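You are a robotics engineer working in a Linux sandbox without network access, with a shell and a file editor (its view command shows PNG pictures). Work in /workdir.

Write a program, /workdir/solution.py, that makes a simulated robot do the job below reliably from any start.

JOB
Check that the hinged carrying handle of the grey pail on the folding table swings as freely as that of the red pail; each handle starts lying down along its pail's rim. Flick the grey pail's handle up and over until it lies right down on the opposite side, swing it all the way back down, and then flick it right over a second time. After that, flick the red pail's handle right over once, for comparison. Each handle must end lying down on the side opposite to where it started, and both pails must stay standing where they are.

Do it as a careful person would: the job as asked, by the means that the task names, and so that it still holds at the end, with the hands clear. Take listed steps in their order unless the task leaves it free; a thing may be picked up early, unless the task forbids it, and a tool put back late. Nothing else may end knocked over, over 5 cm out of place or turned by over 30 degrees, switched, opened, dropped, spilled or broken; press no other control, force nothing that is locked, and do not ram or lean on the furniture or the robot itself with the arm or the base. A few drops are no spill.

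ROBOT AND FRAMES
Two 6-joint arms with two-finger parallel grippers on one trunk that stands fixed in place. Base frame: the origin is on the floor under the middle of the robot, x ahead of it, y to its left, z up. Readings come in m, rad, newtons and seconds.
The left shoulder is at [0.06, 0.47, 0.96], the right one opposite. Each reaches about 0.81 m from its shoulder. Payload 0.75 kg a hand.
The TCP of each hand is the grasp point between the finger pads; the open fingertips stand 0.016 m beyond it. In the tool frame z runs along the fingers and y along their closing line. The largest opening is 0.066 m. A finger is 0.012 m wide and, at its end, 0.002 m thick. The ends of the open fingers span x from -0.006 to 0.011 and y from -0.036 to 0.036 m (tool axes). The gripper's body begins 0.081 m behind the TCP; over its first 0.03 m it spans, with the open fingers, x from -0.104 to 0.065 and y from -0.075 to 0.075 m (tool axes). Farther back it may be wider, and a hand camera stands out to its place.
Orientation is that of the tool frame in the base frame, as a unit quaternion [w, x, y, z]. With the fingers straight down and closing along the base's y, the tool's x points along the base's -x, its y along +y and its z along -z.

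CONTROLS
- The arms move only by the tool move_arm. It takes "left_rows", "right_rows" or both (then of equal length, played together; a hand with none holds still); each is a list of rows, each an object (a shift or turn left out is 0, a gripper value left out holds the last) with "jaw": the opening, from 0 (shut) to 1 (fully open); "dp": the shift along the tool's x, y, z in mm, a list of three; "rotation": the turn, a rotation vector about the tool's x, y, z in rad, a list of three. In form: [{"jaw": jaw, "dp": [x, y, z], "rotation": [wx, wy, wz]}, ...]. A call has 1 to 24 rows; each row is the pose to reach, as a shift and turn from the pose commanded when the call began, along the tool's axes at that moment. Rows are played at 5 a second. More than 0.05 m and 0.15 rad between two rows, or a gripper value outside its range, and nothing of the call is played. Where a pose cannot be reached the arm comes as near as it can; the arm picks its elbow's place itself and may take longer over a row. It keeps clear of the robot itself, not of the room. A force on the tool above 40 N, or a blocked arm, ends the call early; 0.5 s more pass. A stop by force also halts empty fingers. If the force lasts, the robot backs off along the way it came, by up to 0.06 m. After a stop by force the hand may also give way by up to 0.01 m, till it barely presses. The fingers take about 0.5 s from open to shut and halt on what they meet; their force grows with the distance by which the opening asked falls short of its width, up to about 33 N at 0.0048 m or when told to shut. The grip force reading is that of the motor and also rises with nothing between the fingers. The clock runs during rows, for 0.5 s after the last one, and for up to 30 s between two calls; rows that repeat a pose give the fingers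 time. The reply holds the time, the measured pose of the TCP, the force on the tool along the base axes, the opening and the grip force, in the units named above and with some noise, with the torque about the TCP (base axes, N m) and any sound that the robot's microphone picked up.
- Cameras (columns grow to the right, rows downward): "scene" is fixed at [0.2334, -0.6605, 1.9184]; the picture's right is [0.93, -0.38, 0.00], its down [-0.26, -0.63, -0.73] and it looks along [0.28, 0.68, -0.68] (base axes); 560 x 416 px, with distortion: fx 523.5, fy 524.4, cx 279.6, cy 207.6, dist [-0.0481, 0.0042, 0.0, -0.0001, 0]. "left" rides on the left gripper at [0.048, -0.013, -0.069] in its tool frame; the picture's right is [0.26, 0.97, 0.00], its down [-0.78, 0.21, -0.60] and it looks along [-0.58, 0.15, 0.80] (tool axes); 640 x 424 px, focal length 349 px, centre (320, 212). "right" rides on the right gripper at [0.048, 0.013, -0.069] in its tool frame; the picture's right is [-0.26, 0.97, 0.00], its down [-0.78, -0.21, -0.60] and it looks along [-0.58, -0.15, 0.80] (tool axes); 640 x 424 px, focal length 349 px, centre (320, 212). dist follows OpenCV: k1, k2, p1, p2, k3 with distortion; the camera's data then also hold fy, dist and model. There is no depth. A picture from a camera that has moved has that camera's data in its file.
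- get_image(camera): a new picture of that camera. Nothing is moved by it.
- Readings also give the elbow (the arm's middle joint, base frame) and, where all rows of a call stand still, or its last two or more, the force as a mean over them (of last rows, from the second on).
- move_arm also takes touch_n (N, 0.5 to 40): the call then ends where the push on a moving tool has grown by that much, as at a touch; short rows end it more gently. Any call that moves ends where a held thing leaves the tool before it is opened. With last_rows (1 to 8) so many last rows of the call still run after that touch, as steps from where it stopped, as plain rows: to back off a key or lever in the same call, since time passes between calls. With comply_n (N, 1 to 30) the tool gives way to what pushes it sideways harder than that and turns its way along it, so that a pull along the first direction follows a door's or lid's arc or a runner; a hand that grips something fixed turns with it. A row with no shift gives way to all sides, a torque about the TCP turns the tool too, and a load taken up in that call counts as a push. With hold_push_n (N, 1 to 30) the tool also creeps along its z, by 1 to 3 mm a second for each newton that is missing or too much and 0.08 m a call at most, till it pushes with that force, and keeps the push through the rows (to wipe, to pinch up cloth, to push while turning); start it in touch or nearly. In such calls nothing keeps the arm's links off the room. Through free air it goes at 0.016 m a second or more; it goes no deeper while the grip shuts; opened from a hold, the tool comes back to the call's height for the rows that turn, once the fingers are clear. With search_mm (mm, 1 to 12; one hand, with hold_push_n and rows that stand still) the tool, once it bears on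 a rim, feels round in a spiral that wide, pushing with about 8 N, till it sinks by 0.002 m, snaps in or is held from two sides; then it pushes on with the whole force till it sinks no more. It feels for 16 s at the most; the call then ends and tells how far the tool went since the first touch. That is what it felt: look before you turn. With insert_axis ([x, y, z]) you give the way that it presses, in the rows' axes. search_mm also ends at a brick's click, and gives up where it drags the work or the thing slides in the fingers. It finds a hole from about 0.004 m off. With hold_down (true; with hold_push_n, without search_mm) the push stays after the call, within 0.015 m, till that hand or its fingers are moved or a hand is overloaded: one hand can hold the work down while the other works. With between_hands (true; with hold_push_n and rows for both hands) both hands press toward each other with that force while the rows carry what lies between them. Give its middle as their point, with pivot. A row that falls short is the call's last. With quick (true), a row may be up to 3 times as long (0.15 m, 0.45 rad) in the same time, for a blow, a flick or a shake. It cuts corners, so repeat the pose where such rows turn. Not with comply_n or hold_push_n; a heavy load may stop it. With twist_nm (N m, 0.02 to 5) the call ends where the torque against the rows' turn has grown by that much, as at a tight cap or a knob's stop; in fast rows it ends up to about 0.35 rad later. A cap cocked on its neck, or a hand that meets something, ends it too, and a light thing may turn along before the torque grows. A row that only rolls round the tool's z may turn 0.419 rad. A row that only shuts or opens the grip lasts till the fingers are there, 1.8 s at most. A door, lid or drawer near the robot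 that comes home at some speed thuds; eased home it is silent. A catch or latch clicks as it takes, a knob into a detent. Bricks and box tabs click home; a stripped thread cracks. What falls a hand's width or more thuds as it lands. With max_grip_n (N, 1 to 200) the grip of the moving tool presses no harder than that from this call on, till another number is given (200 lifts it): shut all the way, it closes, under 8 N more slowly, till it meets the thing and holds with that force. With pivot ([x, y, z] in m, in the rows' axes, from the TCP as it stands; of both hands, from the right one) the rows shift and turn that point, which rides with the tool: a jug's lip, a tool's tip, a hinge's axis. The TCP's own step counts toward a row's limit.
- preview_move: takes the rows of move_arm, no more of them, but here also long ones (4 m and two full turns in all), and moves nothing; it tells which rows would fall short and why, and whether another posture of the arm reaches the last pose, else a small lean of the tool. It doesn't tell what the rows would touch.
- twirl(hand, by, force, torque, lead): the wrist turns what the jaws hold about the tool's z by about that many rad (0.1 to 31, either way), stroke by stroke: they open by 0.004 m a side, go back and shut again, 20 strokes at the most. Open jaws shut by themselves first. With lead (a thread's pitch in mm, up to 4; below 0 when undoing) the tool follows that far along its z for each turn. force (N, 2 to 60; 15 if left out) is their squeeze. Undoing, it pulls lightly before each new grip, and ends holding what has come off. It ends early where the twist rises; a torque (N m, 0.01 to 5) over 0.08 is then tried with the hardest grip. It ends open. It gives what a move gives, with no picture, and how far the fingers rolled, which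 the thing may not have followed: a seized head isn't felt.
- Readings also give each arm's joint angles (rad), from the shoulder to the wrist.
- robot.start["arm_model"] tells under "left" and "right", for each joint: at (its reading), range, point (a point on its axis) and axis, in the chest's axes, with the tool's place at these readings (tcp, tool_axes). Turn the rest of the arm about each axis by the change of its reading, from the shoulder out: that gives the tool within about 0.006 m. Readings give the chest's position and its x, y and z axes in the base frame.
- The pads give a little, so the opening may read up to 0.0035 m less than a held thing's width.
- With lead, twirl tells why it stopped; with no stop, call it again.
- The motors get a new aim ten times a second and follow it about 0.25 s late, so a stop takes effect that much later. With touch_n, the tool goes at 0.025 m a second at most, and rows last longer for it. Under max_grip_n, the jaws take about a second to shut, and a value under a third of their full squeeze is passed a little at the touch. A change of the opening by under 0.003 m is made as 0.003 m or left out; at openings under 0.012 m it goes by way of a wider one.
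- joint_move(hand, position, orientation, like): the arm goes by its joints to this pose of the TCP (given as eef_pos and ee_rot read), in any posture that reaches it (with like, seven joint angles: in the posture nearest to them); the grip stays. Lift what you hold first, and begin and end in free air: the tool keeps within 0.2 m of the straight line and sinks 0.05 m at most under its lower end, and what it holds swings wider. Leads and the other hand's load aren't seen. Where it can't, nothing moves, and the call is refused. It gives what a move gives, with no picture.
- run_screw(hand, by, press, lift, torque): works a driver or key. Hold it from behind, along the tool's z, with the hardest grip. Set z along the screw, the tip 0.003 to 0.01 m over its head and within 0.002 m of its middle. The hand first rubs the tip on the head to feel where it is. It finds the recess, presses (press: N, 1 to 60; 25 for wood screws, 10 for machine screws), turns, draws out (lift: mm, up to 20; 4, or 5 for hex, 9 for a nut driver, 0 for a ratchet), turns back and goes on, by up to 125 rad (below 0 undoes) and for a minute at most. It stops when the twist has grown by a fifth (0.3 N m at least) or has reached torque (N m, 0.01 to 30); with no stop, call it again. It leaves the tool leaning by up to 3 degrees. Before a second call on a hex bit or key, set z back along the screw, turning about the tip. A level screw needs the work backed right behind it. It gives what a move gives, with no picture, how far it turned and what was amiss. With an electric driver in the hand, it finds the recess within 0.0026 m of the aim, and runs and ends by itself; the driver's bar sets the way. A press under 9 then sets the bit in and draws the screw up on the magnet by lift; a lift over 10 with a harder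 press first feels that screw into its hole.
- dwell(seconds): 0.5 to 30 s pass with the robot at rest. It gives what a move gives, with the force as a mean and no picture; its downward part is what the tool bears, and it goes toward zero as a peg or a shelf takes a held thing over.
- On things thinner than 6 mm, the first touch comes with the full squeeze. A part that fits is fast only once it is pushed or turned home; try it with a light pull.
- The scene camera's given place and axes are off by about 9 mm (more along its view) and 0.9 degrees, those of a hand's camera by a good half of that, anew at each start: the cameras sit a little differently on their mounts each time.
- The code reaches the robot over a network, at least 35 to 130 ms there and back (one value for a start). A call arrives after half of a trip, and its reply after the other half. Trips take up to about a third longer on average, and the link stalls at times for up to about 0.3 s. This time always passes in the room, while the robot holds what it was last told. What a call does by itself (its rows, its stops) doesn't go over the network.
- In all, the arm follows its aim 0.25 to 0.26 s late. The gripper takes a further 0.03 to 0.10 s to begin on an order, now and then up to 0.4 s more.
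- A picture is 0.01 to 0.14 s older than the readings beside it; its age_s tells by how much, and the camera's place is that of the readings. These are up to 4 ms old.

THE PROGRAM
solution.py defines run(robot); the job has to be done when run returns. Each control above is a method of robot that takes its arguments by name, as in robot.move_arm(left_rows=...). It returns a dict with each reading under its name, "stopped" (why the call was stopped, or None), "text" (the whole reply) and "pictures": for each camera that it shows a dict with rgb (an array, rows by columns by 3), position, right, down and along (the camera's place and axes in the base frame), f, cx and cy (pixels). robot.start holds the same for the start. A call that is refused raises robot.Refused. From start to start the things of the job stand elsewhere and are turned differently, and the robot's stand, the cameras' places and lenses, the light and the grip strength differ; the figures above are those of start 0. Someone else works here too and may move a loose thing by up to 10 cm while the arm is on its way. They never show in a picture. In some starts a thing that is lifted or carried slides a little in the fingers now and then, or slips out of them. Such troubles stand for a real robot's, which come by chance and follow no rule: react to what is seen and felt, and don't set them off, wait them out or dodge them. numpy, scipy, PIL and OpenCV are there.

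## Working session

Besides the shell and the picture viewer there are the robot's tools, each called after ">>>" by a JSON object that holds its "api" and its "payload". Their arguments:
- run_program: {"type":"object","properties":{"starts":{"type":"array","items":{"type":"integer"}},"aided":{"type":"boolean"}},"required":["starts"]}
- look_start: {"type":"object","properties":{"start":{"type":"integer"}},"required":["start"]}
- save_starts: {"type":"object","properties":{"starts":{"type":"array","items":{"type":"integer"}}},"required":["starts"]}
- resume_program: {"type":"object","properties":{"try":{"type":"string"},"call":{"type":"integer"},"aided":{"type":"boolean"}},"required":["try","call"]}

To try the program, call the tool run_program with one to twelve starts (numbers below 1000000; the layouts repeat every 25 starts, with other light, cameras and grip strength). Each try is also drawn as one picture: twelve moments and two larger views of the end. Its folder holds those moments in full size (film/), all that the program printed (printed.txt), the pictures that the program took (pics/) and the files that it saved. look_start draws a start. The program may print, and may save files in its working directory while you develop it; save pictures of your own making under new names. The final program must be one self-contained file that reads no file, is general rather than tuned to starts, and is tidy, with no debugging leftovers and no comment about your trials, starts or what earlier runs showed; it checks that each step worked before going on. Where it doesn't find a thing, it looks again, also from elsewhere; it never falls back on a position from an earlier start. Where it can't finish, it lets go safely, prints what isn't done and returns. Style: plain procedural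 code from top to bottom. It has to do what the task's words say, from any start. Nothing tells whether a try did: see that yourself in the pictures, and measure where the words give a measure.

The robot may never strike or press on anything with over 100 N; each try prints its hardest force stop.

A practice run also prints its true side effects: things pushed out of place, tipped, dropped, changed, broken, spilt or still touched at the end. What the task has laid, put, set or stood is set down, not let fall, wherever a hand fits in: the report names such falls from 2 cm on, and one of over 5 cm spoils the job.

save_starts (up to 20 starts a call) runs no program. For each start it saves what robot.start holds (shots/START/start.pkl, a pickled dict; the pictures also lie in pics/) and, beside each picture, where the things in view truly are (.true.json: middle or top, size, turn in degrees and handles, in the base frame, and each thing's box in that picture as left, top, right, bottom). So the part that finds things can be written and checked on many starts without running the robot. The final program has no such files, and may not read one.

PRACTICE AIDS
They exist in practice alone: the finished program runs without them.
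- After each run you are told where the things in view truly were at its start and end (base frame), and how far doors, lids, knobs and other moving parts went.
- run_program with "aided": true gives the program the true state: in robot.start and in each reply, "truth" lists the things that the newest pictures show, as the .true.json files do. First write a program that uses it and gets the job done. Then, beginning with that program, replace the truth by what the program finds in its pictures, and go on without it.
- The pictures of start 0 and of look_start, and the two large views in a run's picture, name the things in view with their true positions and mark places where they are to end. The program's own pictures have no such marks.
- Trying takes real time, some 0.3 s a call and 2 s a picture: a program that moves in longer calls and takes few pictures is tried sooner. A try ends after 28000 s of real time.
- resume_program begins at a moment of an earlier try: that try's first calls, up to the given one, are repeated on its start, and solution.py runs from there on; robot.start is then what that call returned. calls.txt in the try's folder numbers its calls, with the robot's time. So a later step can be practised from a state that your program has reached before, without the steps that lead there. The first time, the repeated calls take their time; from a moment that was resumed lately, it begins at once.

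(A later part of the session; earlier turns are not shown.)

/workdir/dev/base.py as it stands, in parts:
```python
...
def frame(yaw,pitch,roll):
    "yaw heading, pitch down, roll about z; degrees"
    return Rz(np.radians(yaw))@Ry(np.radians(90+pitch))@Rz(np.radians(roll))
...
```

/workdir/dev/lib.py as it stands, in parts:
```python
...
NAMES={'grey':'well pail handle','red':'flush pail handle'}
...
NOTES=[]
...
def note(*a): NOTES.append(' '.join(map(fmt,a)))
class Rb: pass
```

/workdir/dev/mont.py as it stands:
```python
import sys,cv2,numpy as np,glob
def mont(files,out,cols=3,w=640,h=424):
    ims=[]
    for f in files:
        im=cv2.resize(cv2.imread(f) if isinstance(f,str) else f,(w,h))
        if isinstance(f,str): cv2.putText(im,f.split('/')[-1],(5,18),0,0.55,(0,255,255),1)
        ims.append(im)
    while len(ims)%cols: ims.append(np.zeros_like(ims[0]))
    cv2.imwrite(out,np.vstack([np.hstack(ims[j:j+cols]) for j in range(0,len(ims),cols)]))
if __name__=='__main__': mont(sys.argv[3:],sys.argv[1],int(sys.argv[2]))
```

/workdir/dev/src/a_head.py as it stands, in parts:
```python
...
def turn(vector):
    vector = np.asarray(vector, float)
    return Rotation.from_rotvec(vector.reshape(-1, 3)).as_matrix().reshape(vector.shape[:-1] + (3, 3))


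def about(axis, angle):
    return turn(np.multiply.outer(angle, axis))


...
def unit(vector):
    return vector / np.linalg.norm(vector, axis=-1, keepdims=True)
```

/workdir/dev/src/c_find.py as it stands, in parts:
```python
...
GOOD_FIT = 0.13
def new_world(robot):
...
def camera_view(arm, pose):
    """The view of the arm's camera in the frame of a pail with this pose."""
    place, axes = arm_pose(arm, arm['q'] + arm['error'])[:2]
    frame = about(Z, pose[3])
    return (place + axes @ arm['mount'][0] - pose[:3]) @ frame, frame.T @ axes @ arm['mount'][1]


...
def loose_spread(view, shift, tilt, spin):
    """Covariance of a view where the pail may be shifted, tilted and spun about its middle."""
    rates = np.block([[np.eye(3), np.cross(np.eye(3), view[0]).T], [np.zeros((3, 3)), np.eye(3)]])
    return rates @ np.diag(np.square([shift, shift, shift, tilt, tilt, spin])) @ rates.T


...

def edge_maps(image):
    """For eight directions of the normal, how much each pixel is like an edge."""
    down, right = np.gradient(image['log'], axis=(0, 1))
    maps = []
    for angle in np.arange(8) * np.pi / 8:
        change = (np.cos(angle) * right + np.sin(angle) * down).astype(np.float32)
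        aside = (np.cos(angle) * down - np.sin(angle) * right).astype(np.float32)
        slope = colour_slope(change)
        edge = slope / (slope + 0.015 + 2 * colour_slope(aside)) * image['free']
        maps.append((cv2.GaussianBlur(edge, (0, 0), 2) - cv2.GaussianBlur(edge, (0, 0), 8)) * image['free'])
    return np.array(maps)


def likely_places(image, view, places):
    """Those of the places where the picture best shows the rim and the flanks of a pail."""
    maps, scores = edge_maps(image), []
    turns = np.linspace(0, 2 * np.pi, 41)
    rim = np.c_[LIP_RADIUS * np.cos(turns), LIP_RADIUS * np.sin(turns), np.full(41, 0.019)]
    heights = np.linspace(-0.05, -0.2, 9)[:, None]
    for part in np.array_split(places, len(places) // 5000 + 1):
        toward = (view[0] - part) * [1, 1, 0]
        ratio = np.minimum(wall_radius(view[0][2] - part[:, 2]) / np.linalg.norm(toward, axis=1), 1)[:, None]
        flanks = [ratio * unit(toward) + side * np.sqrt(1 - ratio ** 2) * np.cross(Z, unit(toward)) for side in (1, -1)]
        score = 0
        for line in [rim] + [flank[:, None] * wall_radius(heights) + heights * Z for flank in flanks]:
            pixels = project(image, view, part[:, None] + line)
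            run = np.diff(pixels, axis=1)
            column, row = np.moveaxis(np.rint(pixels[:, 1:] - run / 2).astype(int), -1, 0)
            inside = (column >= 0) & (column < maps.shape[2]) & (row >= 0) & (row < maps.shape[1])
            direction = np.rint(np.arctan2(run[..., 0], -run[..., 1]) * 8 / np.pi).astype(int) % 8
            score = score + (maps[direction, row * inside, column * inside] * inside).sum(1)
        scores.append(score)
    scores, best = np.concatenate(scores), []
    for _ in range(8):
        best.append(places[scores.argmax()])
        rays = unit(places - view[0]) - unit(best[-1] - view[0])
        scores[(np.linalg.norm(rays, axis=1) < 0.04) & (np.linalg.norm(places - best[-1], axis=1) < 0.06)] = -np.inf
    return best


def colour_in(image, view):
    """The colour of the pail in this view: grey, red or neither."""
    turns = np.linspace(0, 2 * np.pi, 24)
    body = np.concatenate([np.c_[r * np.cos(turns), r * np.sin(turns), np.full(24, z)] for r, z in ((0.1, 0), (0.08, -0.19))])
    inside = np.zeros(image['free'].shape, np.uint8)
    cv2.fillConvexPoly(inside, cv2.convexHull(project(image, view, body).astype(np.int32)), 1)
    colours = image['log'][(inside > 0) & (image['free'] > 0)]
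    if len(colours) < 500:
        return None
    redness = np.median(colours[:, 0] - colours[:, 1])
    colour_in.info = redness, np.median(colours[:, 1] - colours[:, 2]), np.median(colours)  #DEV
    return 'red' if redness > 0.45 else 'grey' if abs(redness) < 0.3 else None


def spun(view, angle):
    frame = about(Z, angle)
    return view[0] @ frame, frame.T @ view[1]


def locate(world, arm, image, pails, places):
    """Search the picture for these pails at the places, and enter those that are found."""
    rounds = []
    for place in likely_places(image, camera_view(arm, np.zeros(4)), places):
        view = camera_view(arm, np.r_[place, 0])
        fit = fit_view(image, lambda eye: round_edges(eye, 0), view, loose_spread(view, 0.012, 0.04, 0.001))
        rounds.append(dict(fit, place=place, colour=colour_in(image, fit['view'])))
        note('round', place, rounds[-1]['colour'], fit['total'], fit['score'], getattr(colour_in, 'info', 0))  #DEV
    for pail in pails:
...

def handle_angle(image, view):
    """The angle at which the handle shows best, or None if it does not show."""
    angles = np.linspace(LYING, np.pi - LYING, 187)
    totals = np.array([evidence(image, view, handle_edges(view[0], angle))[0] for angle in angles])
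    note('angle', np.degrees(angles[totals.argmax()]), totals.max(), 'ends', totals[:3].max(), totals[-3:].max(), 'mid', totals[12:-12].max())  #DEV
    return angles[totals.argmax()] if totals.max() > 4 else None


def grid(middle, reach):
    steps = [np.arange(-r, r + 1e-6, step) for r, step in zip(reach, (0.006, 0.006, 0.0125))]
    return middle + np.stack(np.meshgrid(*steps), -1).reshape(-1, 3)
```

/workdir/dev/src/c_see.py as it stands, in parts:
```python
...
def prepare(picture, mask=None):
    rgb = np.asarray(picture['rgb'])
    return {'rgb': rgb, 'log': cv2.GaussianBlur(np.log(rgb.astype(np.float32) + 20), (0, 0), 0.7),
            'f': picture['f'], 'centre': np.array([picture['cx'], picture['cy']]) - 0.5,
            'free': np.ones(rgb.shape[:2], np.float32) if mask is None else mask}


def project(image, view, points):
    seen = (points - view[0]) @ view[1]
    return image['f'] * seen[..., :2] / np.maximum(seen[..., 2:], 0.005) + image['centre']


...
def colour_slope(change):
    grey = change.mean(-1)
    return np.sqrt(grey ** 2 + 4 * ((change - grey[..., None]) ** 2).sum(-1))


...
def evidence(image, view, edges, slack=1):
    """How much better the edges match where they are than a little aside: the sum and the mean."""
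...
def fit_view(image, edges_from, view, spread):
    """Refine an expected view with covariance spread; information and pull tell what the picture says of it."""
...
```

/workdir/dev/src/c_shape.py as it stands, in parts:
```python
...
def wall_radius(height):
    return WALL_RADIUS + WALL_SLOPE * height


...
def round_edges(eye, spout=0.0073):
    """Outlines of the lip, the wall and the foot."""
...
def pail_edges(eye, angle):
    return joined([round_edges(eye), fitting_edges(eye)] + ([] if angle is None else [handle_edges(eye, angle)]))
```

View /tmp/m.png

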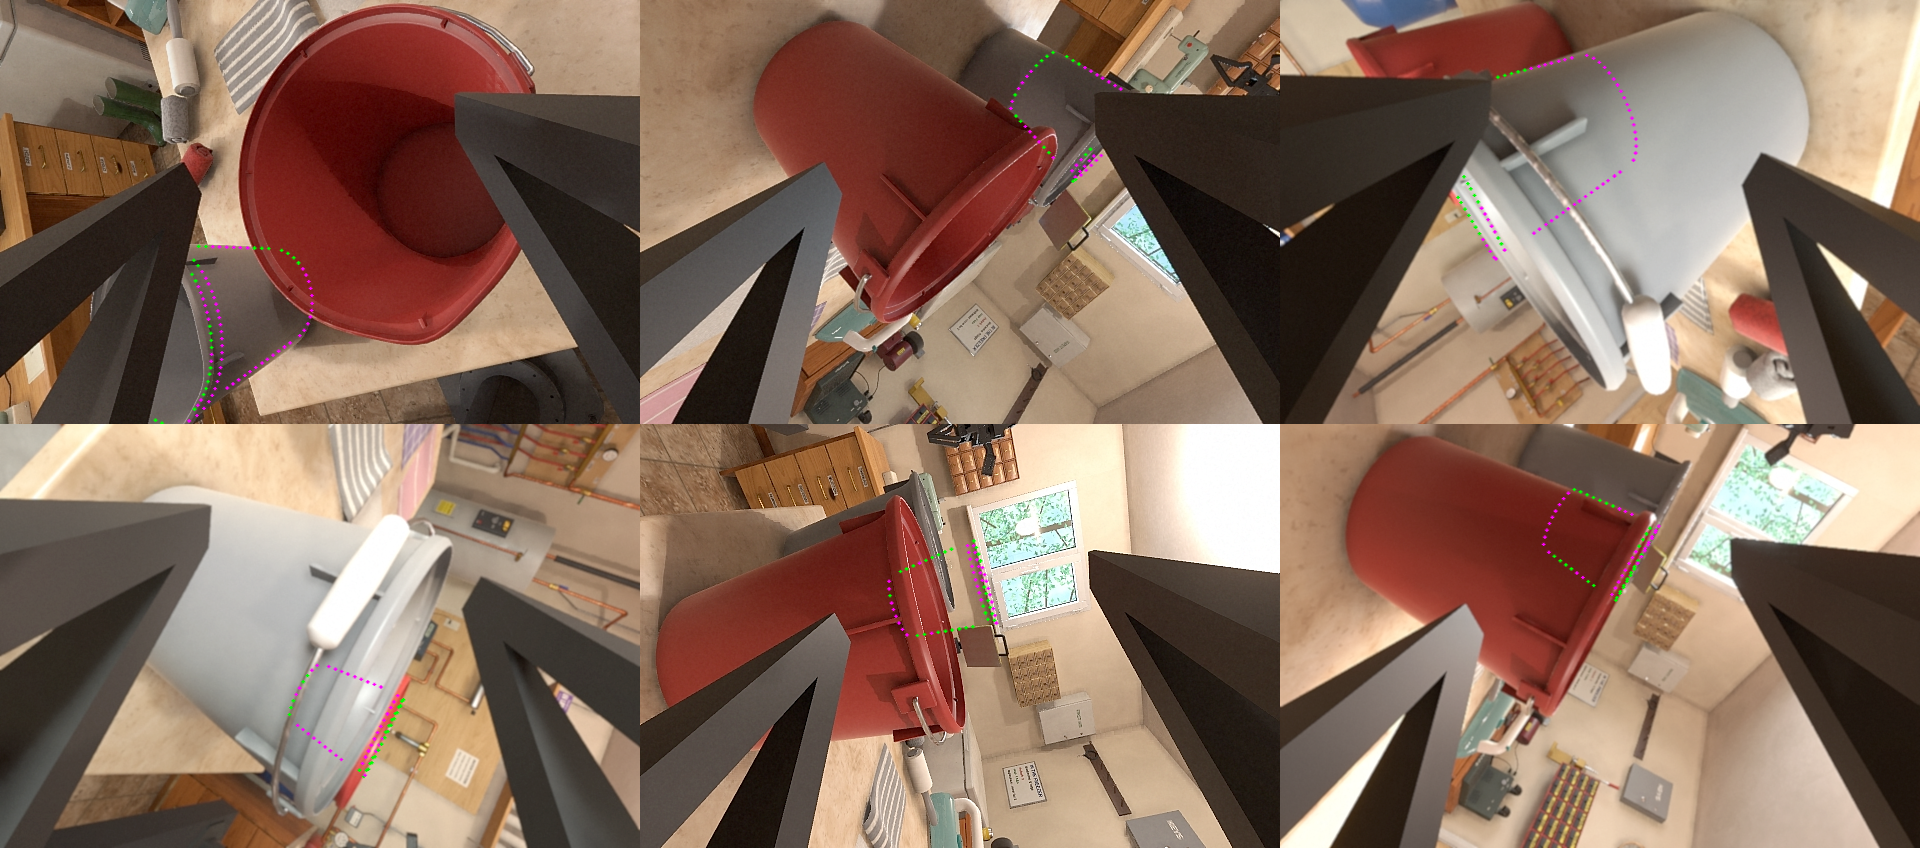

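```bash
cd /workdir/dev; python - <<'E'
s=open('src/c_find.py').read()
a=s.index('def edge_maps');b=s.index('def colour_in')
s=s[:a]+'''def edge_maps(image):
    """For eight directions of the normal, how much of an edge there is around each pixel."""
    down, right = np.gradient(image['log'], axis=(0, 1))
    maps = []
    for angle in np.arange(8) * np.pi / 8:
        slope = colour_slope((np.cos(angle) * right + np.sin(angle) * down).astype(np.float32))
        aside = colour_slope((np.cos(angle) * down - np.sin(angle) * right).astype(np.float32))
        edge = cv2.GaussianBlur(slope / (slope + 0.015 + 2 * aside) * image['free'], (0, 0), 1.2)
        edge = cv2.dilate(edge, np.ones((5, 5)))
        maps.append((cv2.GaussianBlur(edge, (0, 0), 2) - cv2.GaussianBlur(edge, (0, 0), 14)) * image['free'])
    return np.array(maps)


def outline_scores(image, maps, view, places):
    """How well the picture shows the rim and the flanks of a pail at each place."""
    turns, heights = np.linspace(0, 2 * np.pi, 33), np.linspace(-0.05, -0.2, 8)[:, None]
    lines = [np.c_[LIP_RADIUS * np.cos(turns), LIP_RADIUS * np.sin(turns), np.full(33, 0.019)]]
    toward = (view[0] - places) * [1, 1, 0]
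    ratio = np.minimum(wall_radius(view[0][2] - places[:, 2]) / np.linalg.norm(toward, axis=1), 1)[:, None]
    for side in (1, -1):
        flank = ratio * unit(toward) + side * np.sqrt(1 - ratio ** 2) * np.cross(Z, unit(toward))
        lines.append(flank[:, None] * wall_radius(heights) + heights * Z)
    scores = 0
    for line in lines:
        pixels = project(image, view, places[:, None] + line)
        run = np.diff(pixels, axis=1)
        column, row = np.moveaxis(np.rint(pixels[:, 1:] - run / 2).astype(int), -1, 0)
        inside = (column >= 0) & (column < maps.shape[2]) & (row >= 0) & (row < maps.shape[1])
        direction = np.rint(np.arctan2(run[..., 0], -run[..., 1]) * 8 / np.pi).astype(int) % 8
        weights = inside * np.sqrt(np.linalg.norm(run, axis=-1).clip(0, 40))
        scores = scores + (maps[direction, row * inside, column * inside] * weights).sum(1)
    return scores


def likely_views(image, view, middle, reach):
    """The most likely places of a pail within reach of middle, each with the view from its frame."""
    steps = [np.arange(-r, r + 1e-6, step) for r, step in zip(reach, (0.009, 0.009, 0.018))]
    places = middle + np.stack(np.meshgrid(*steps), -1).reshape(-1, 3)
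    rolled = [(view[0], view[1] @ about(Z, roll)) for roll in (0, -0.06, 0.06)]
    maps = edge_maps(image)
    scores = np.array([np.concatenate([outline_scores(image, maps, one, part) for part in np.array_split(places, 8)])
                       for one in rolled])
    rays, likely = unit(places - view[0]), []
    for _ in range(8):
        roll, best = np.unravel_index(scores.argmax(), scores.shape)
        likely.append((places[best], (view[0] - places[best], rolled[roll][1])))
        scores[:, (np.linalg.norm(rays - rays[best], axis=1) < 0.06) & (np.linalg.norm(places - places[best], axis=1) < 0.07)] = -np.inf
    return likely


'''+s[b:]
a=s.index('def locate');b=s.index('def handle_angle')
s=s[:a]+'''def find_places(arm, image, middle, reach):
    """For each colour, the best fit of a pail's round outline within reach of middle."""
    found = {}
    for place, view in likely_views(image, camera_view(arm, np.zeros(4)), middle, reach):
        fit = fit_view(image, lambda eye: round_edges(eye, 0), view, loose_spread(view, 0.015, 0.04, 0.001))
        colour = colour_in(image, fit['view'])
        note('round', place, colour, fit['total'], fit['score'], getattr(colour_in, 'info', 0))  #DEV
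        if fit['score'] > GOOD_FIT and fit['total'] > found.get(colour, {'total': 20})['total']:
            found[colour] = dict(fit, pose=np.r_[place, 0])
    return found


def find_turn(image, round_fit, turns, angle):
    """The best fit of the whole pail among these turns, with its lead over the best at another turn."""
    totals = np.array([evidence(image, view, pail_edges(view[0], angle), 2)[0]
                       for view in (spun(round_fit['view'], spin) for spin in turns)])
    peaks = np.flatnonzero(totals == maximum_filter1d(totals, 13))
    fits = []
    for spin in turns[peaks[np.argsort(-totals[peaks])[:6]]]:
        view = spun(round_fit['view'], spin)
        fit = fit_view(image, lambda eye: pail_edges(eye, angle), view, loose_spread(view, 0.003, 0.015, 0.03))
        fits.append(dict(fit, pose=np.r_[round_fit['pose'][:3], spin]))
    fits.sort(key=lambda fit: -fit['total'])
    note('turn', [(round(np.degrees(f['pose'][3])), f['total'], f['score']) for f in fits[:3]])  #DEV
    return dict(fits[0], lead=fits[0]['total'] - max([fit['total'] for fit in fits[1:]], default=0))


'''+s[b:]
s=s[:s.index('def grid')].rstrip()+'\n\n'
open('src/c_find.py','w').write(s)
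E
cat > tloc.py <<'E'
from lib import *
for r in sorted(glob.glob('../runs/016_*'))[int(sys.argv[1])::2]:
    log=pickle.load(open(r+'/log.pkl','rb'));rb=Rb();rb.start=log[0]['start'];out=[]
    for l in [l for l in log if l['kind']=='pic'][::2]:
        w=new_world(rb);arm=w['arms'][l['hand']=='right'];arm['q']=l['q'];I=prepare(l['P'],arm['free']);t0=time.time();NOTES.clear()
        t=l['truth'][NAMES[l['name']]];yaw=np.arctan2(t['axis'][1],t['axis'][0])-np.pi/2;e=camera_view(arm,np.r_[t['pivot'],0])[0]
        F=find_places(arm,I,np.array(t['pivot'])+[0.043,-0.051,0.004],(0.13,0.13,0.036));f=F.get(l['name']);o='%s d%.0f el%.0f '%(l['name'][0],np.linalg.norm(e)*100,np.degrees(np.arcsin(unit(e)[2])))
        if f:
            g=find_turn(I,f,np.radians(np.arange(-180,180,1.5)),LYING);a=handle_angle(I,g['view'])
            o+='err%.0f yaw%.0f T%.0f s%.2f lead%.0f a%s'%(np.linalg.norm(f['pose'][:3]-t['pivot'])*1e3,(np.degrees(g['pose'][3]-yaw)+180)%360-180,g['total'],g['score'],g['lead'],a and round(np.degrees(a)))
        out.append(o)
    print(r[-7:],' | '.join(out),flush=True)
E
(python tloc.py 0 > /tmp/a.txt 2>&1 & python tloc.py 1 > /tmp/b.txt 2>&1; wait); cat /tmp/a.txt /tmp/b.txt
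```

```text
_start0 g d46 el22 err18 yaw-0 T67 s0.24 lead14 a-3 | g d35 el34 err58 yaw-2 T77 s0.22 lead17 a-2 | g d38 el16 err44 yaw-2 T77 s0.24 lead19 a-3 | g d30 el5 err39 yaw-176 T62 s0.17 lead2 a23 | g d28 el25 err5 yaw-0 T85 s0.25 lead8 a-2 | g d30 el21 err49 yaw1 T86 s0.25 lead12 a-3 | g d33 el33 err9 yaw-2 T74 s0.21 lead5 a-2 | r d27 el38 err16 yaw-177 T58 s0.16 lead3 a171 | r d33 el27 err15 yaw3 T82 s0.25 lead7 a1 | r d39 el-7 err27 yaw4 T59 s0.25 lead1 a178 | r d35 el13 err26 yaw3 T87 s0.27 lead6 a22 | r d44 el37 err11 yaw0 T53 s0.23 lead6 a2 | r d43 el33 err68 yaw2 T67 s0.25 lead8 a-3 | r d28 el32 err32 yaw0 T96 s0.27 lead9 a2
start29 g d28 el10 err41 yaw-0 T92 s0.22 lead14 a-3 | g d37 el20 err60 yaw1 T93 s0.24 lead16 a-3 | g d34 el32 err41 yaw-3 T105 s0.26 lead20 a-2 | g d39 el42 err35 yaw-3 T52 s0.19 lead11 a-1 | g d25 el36 err7 yaw-0 T60 s0.20 lead4 a-1 | g d31 el9 err27 yaw-164 T50 s0.16 lead1 a172 | g d27 el49 err37 yaw-0 T53 s0.19 lead3 a1 | r d32 el17 err9 yaw2 T93 s0.26 lead14 a-3 | r d36 el44 err42 yaw-1 T59 s0.24 lead13 a-3 | r d44 el45 err23 yaw2 T56 s0.21 lead8 a-3 | r d49 el29 err18 yaw0 T59 s0.23 lead7 a-3 | r d48 el19 err41 yaw-1 T59 s0.23 lead10 a-3 | r d51 el19 err27 yaw2 T48 s0.22 lead6 a-3 | r d29 el47 err17 yaw0 T64 s0.22 lead13 a152
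_start7 g d39 el34 err50 yaw-3 T48 s0.22 lead1 a50 | g d30 el26 err9 yaw3 T100 s0.28 lead17 a-3 | g d30 el35 err32 yaw3 T85 s0.26 lead9 a-2 | g d28 el30 err28 yaw3 T75 s0.22 lead5 a-2 | g d34 el20 err42 yaw-1 T88 s0.26 lead17 a-3 | g d29 el57 err41 yaw2 T53 s0.23 lead14 a159 | g d27 el28 err32 yaw-1 T72 s0.27 lead2 a67 | r d30 el20 err52 yaw0 T94 s0.28 lead4 a114 | r d47 el46 err16 yaw2 T34 s0.23 lead2 a8 | r d26 el30 err20 yaw-1 T87 s0.29 lead15 a45 | r d50 el47 err38 yaw-4 T43 s0.22 lead1 a11 | r d38 el44 err59 yaw-1 T67 s0.24 lead14 a-3 | r d36 el32 err47 yaw3 T72 s0.26 lead11 a10 | r d41 el1 err5 yaw-1 T50 s0.25 lead0 a121
_start1 g d33 el29 err34 yaw2 T67 s0.26 lead3 a70 | g d27 el48 err17 yaw5 T74 s0.23 lead10 a-2 | g d28 el15 err38 yaw0 T94 s0.25 lead16 a-3 | g d32 el23 err58 yaw2 T77 s0.27 lead11 a-3 | g d46 el41 err5 yaw122 T43 s0.17 lead1 a0 | g d47 el27 err14 yaw2 T57 s0.23 lead7 a0 | g d38 el16 err28 yaw2 T72 s0.25 lead11 a-3 | r d35 el17 err24 yaw1 T71 s0.25 lead10 a95 | r d32 el18 err50 yaw3 T93 s0.29 lead11 a-3 | r d40 el40 err23 yaw-3 T53 s0.23 lead6 a9 | r d37 el9 err34 yaw1 T83 s0.28 lead7 aNone | r d46 el-3 err35 yaw-0 T52 s0.26 lead2 a176 | r d47 el17 err33 yaw1 T60 s0.25 lead5 aNone | r d33 el42 err46 yaw-2 T63 s0.25 lead5 a103
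start34 g d37 el24 err44 yaw-4 T73 s0.26 lead6 a3 | g d29 el33 err40 yaw-1 T70 s0.25 lead9 a125 | g d27 el37 err11 yaw0 T69 s0.25 lead8 a119 | g d40 el26 err35 yaw-1 T76 s0.27 lead4 a-2 | g d48 el-1 err36 yaw-3 T37 s0.20 lead1 a87 | g d42 el-7 err21 yaw-3 T50 s0.22 lead6 a-3 | g d49 el43 err30 yaw122 T51 s0.20 lead2 a169 | r d50 el30 err18 yaw-1 T43 s0.20 lead2 a12 | r d37 el-6 err5 yaw1 T59 s0.24 lead4 a164 | r d28 el-6 err15 yaw-1 T62 s0.22 lead7 a-2 | r d39 el5 err9 yaw61 T51 s0.21 lead0 a169 | r d37 el37 err11 yaw-4 T70 s0.22 lead4 a35 | r d45 el7 err14 yaw-1 T39 s0.16 lead2 aNone | r d45 el25 err13 yaw-4 T62 s0.23 lead7 a-3
```

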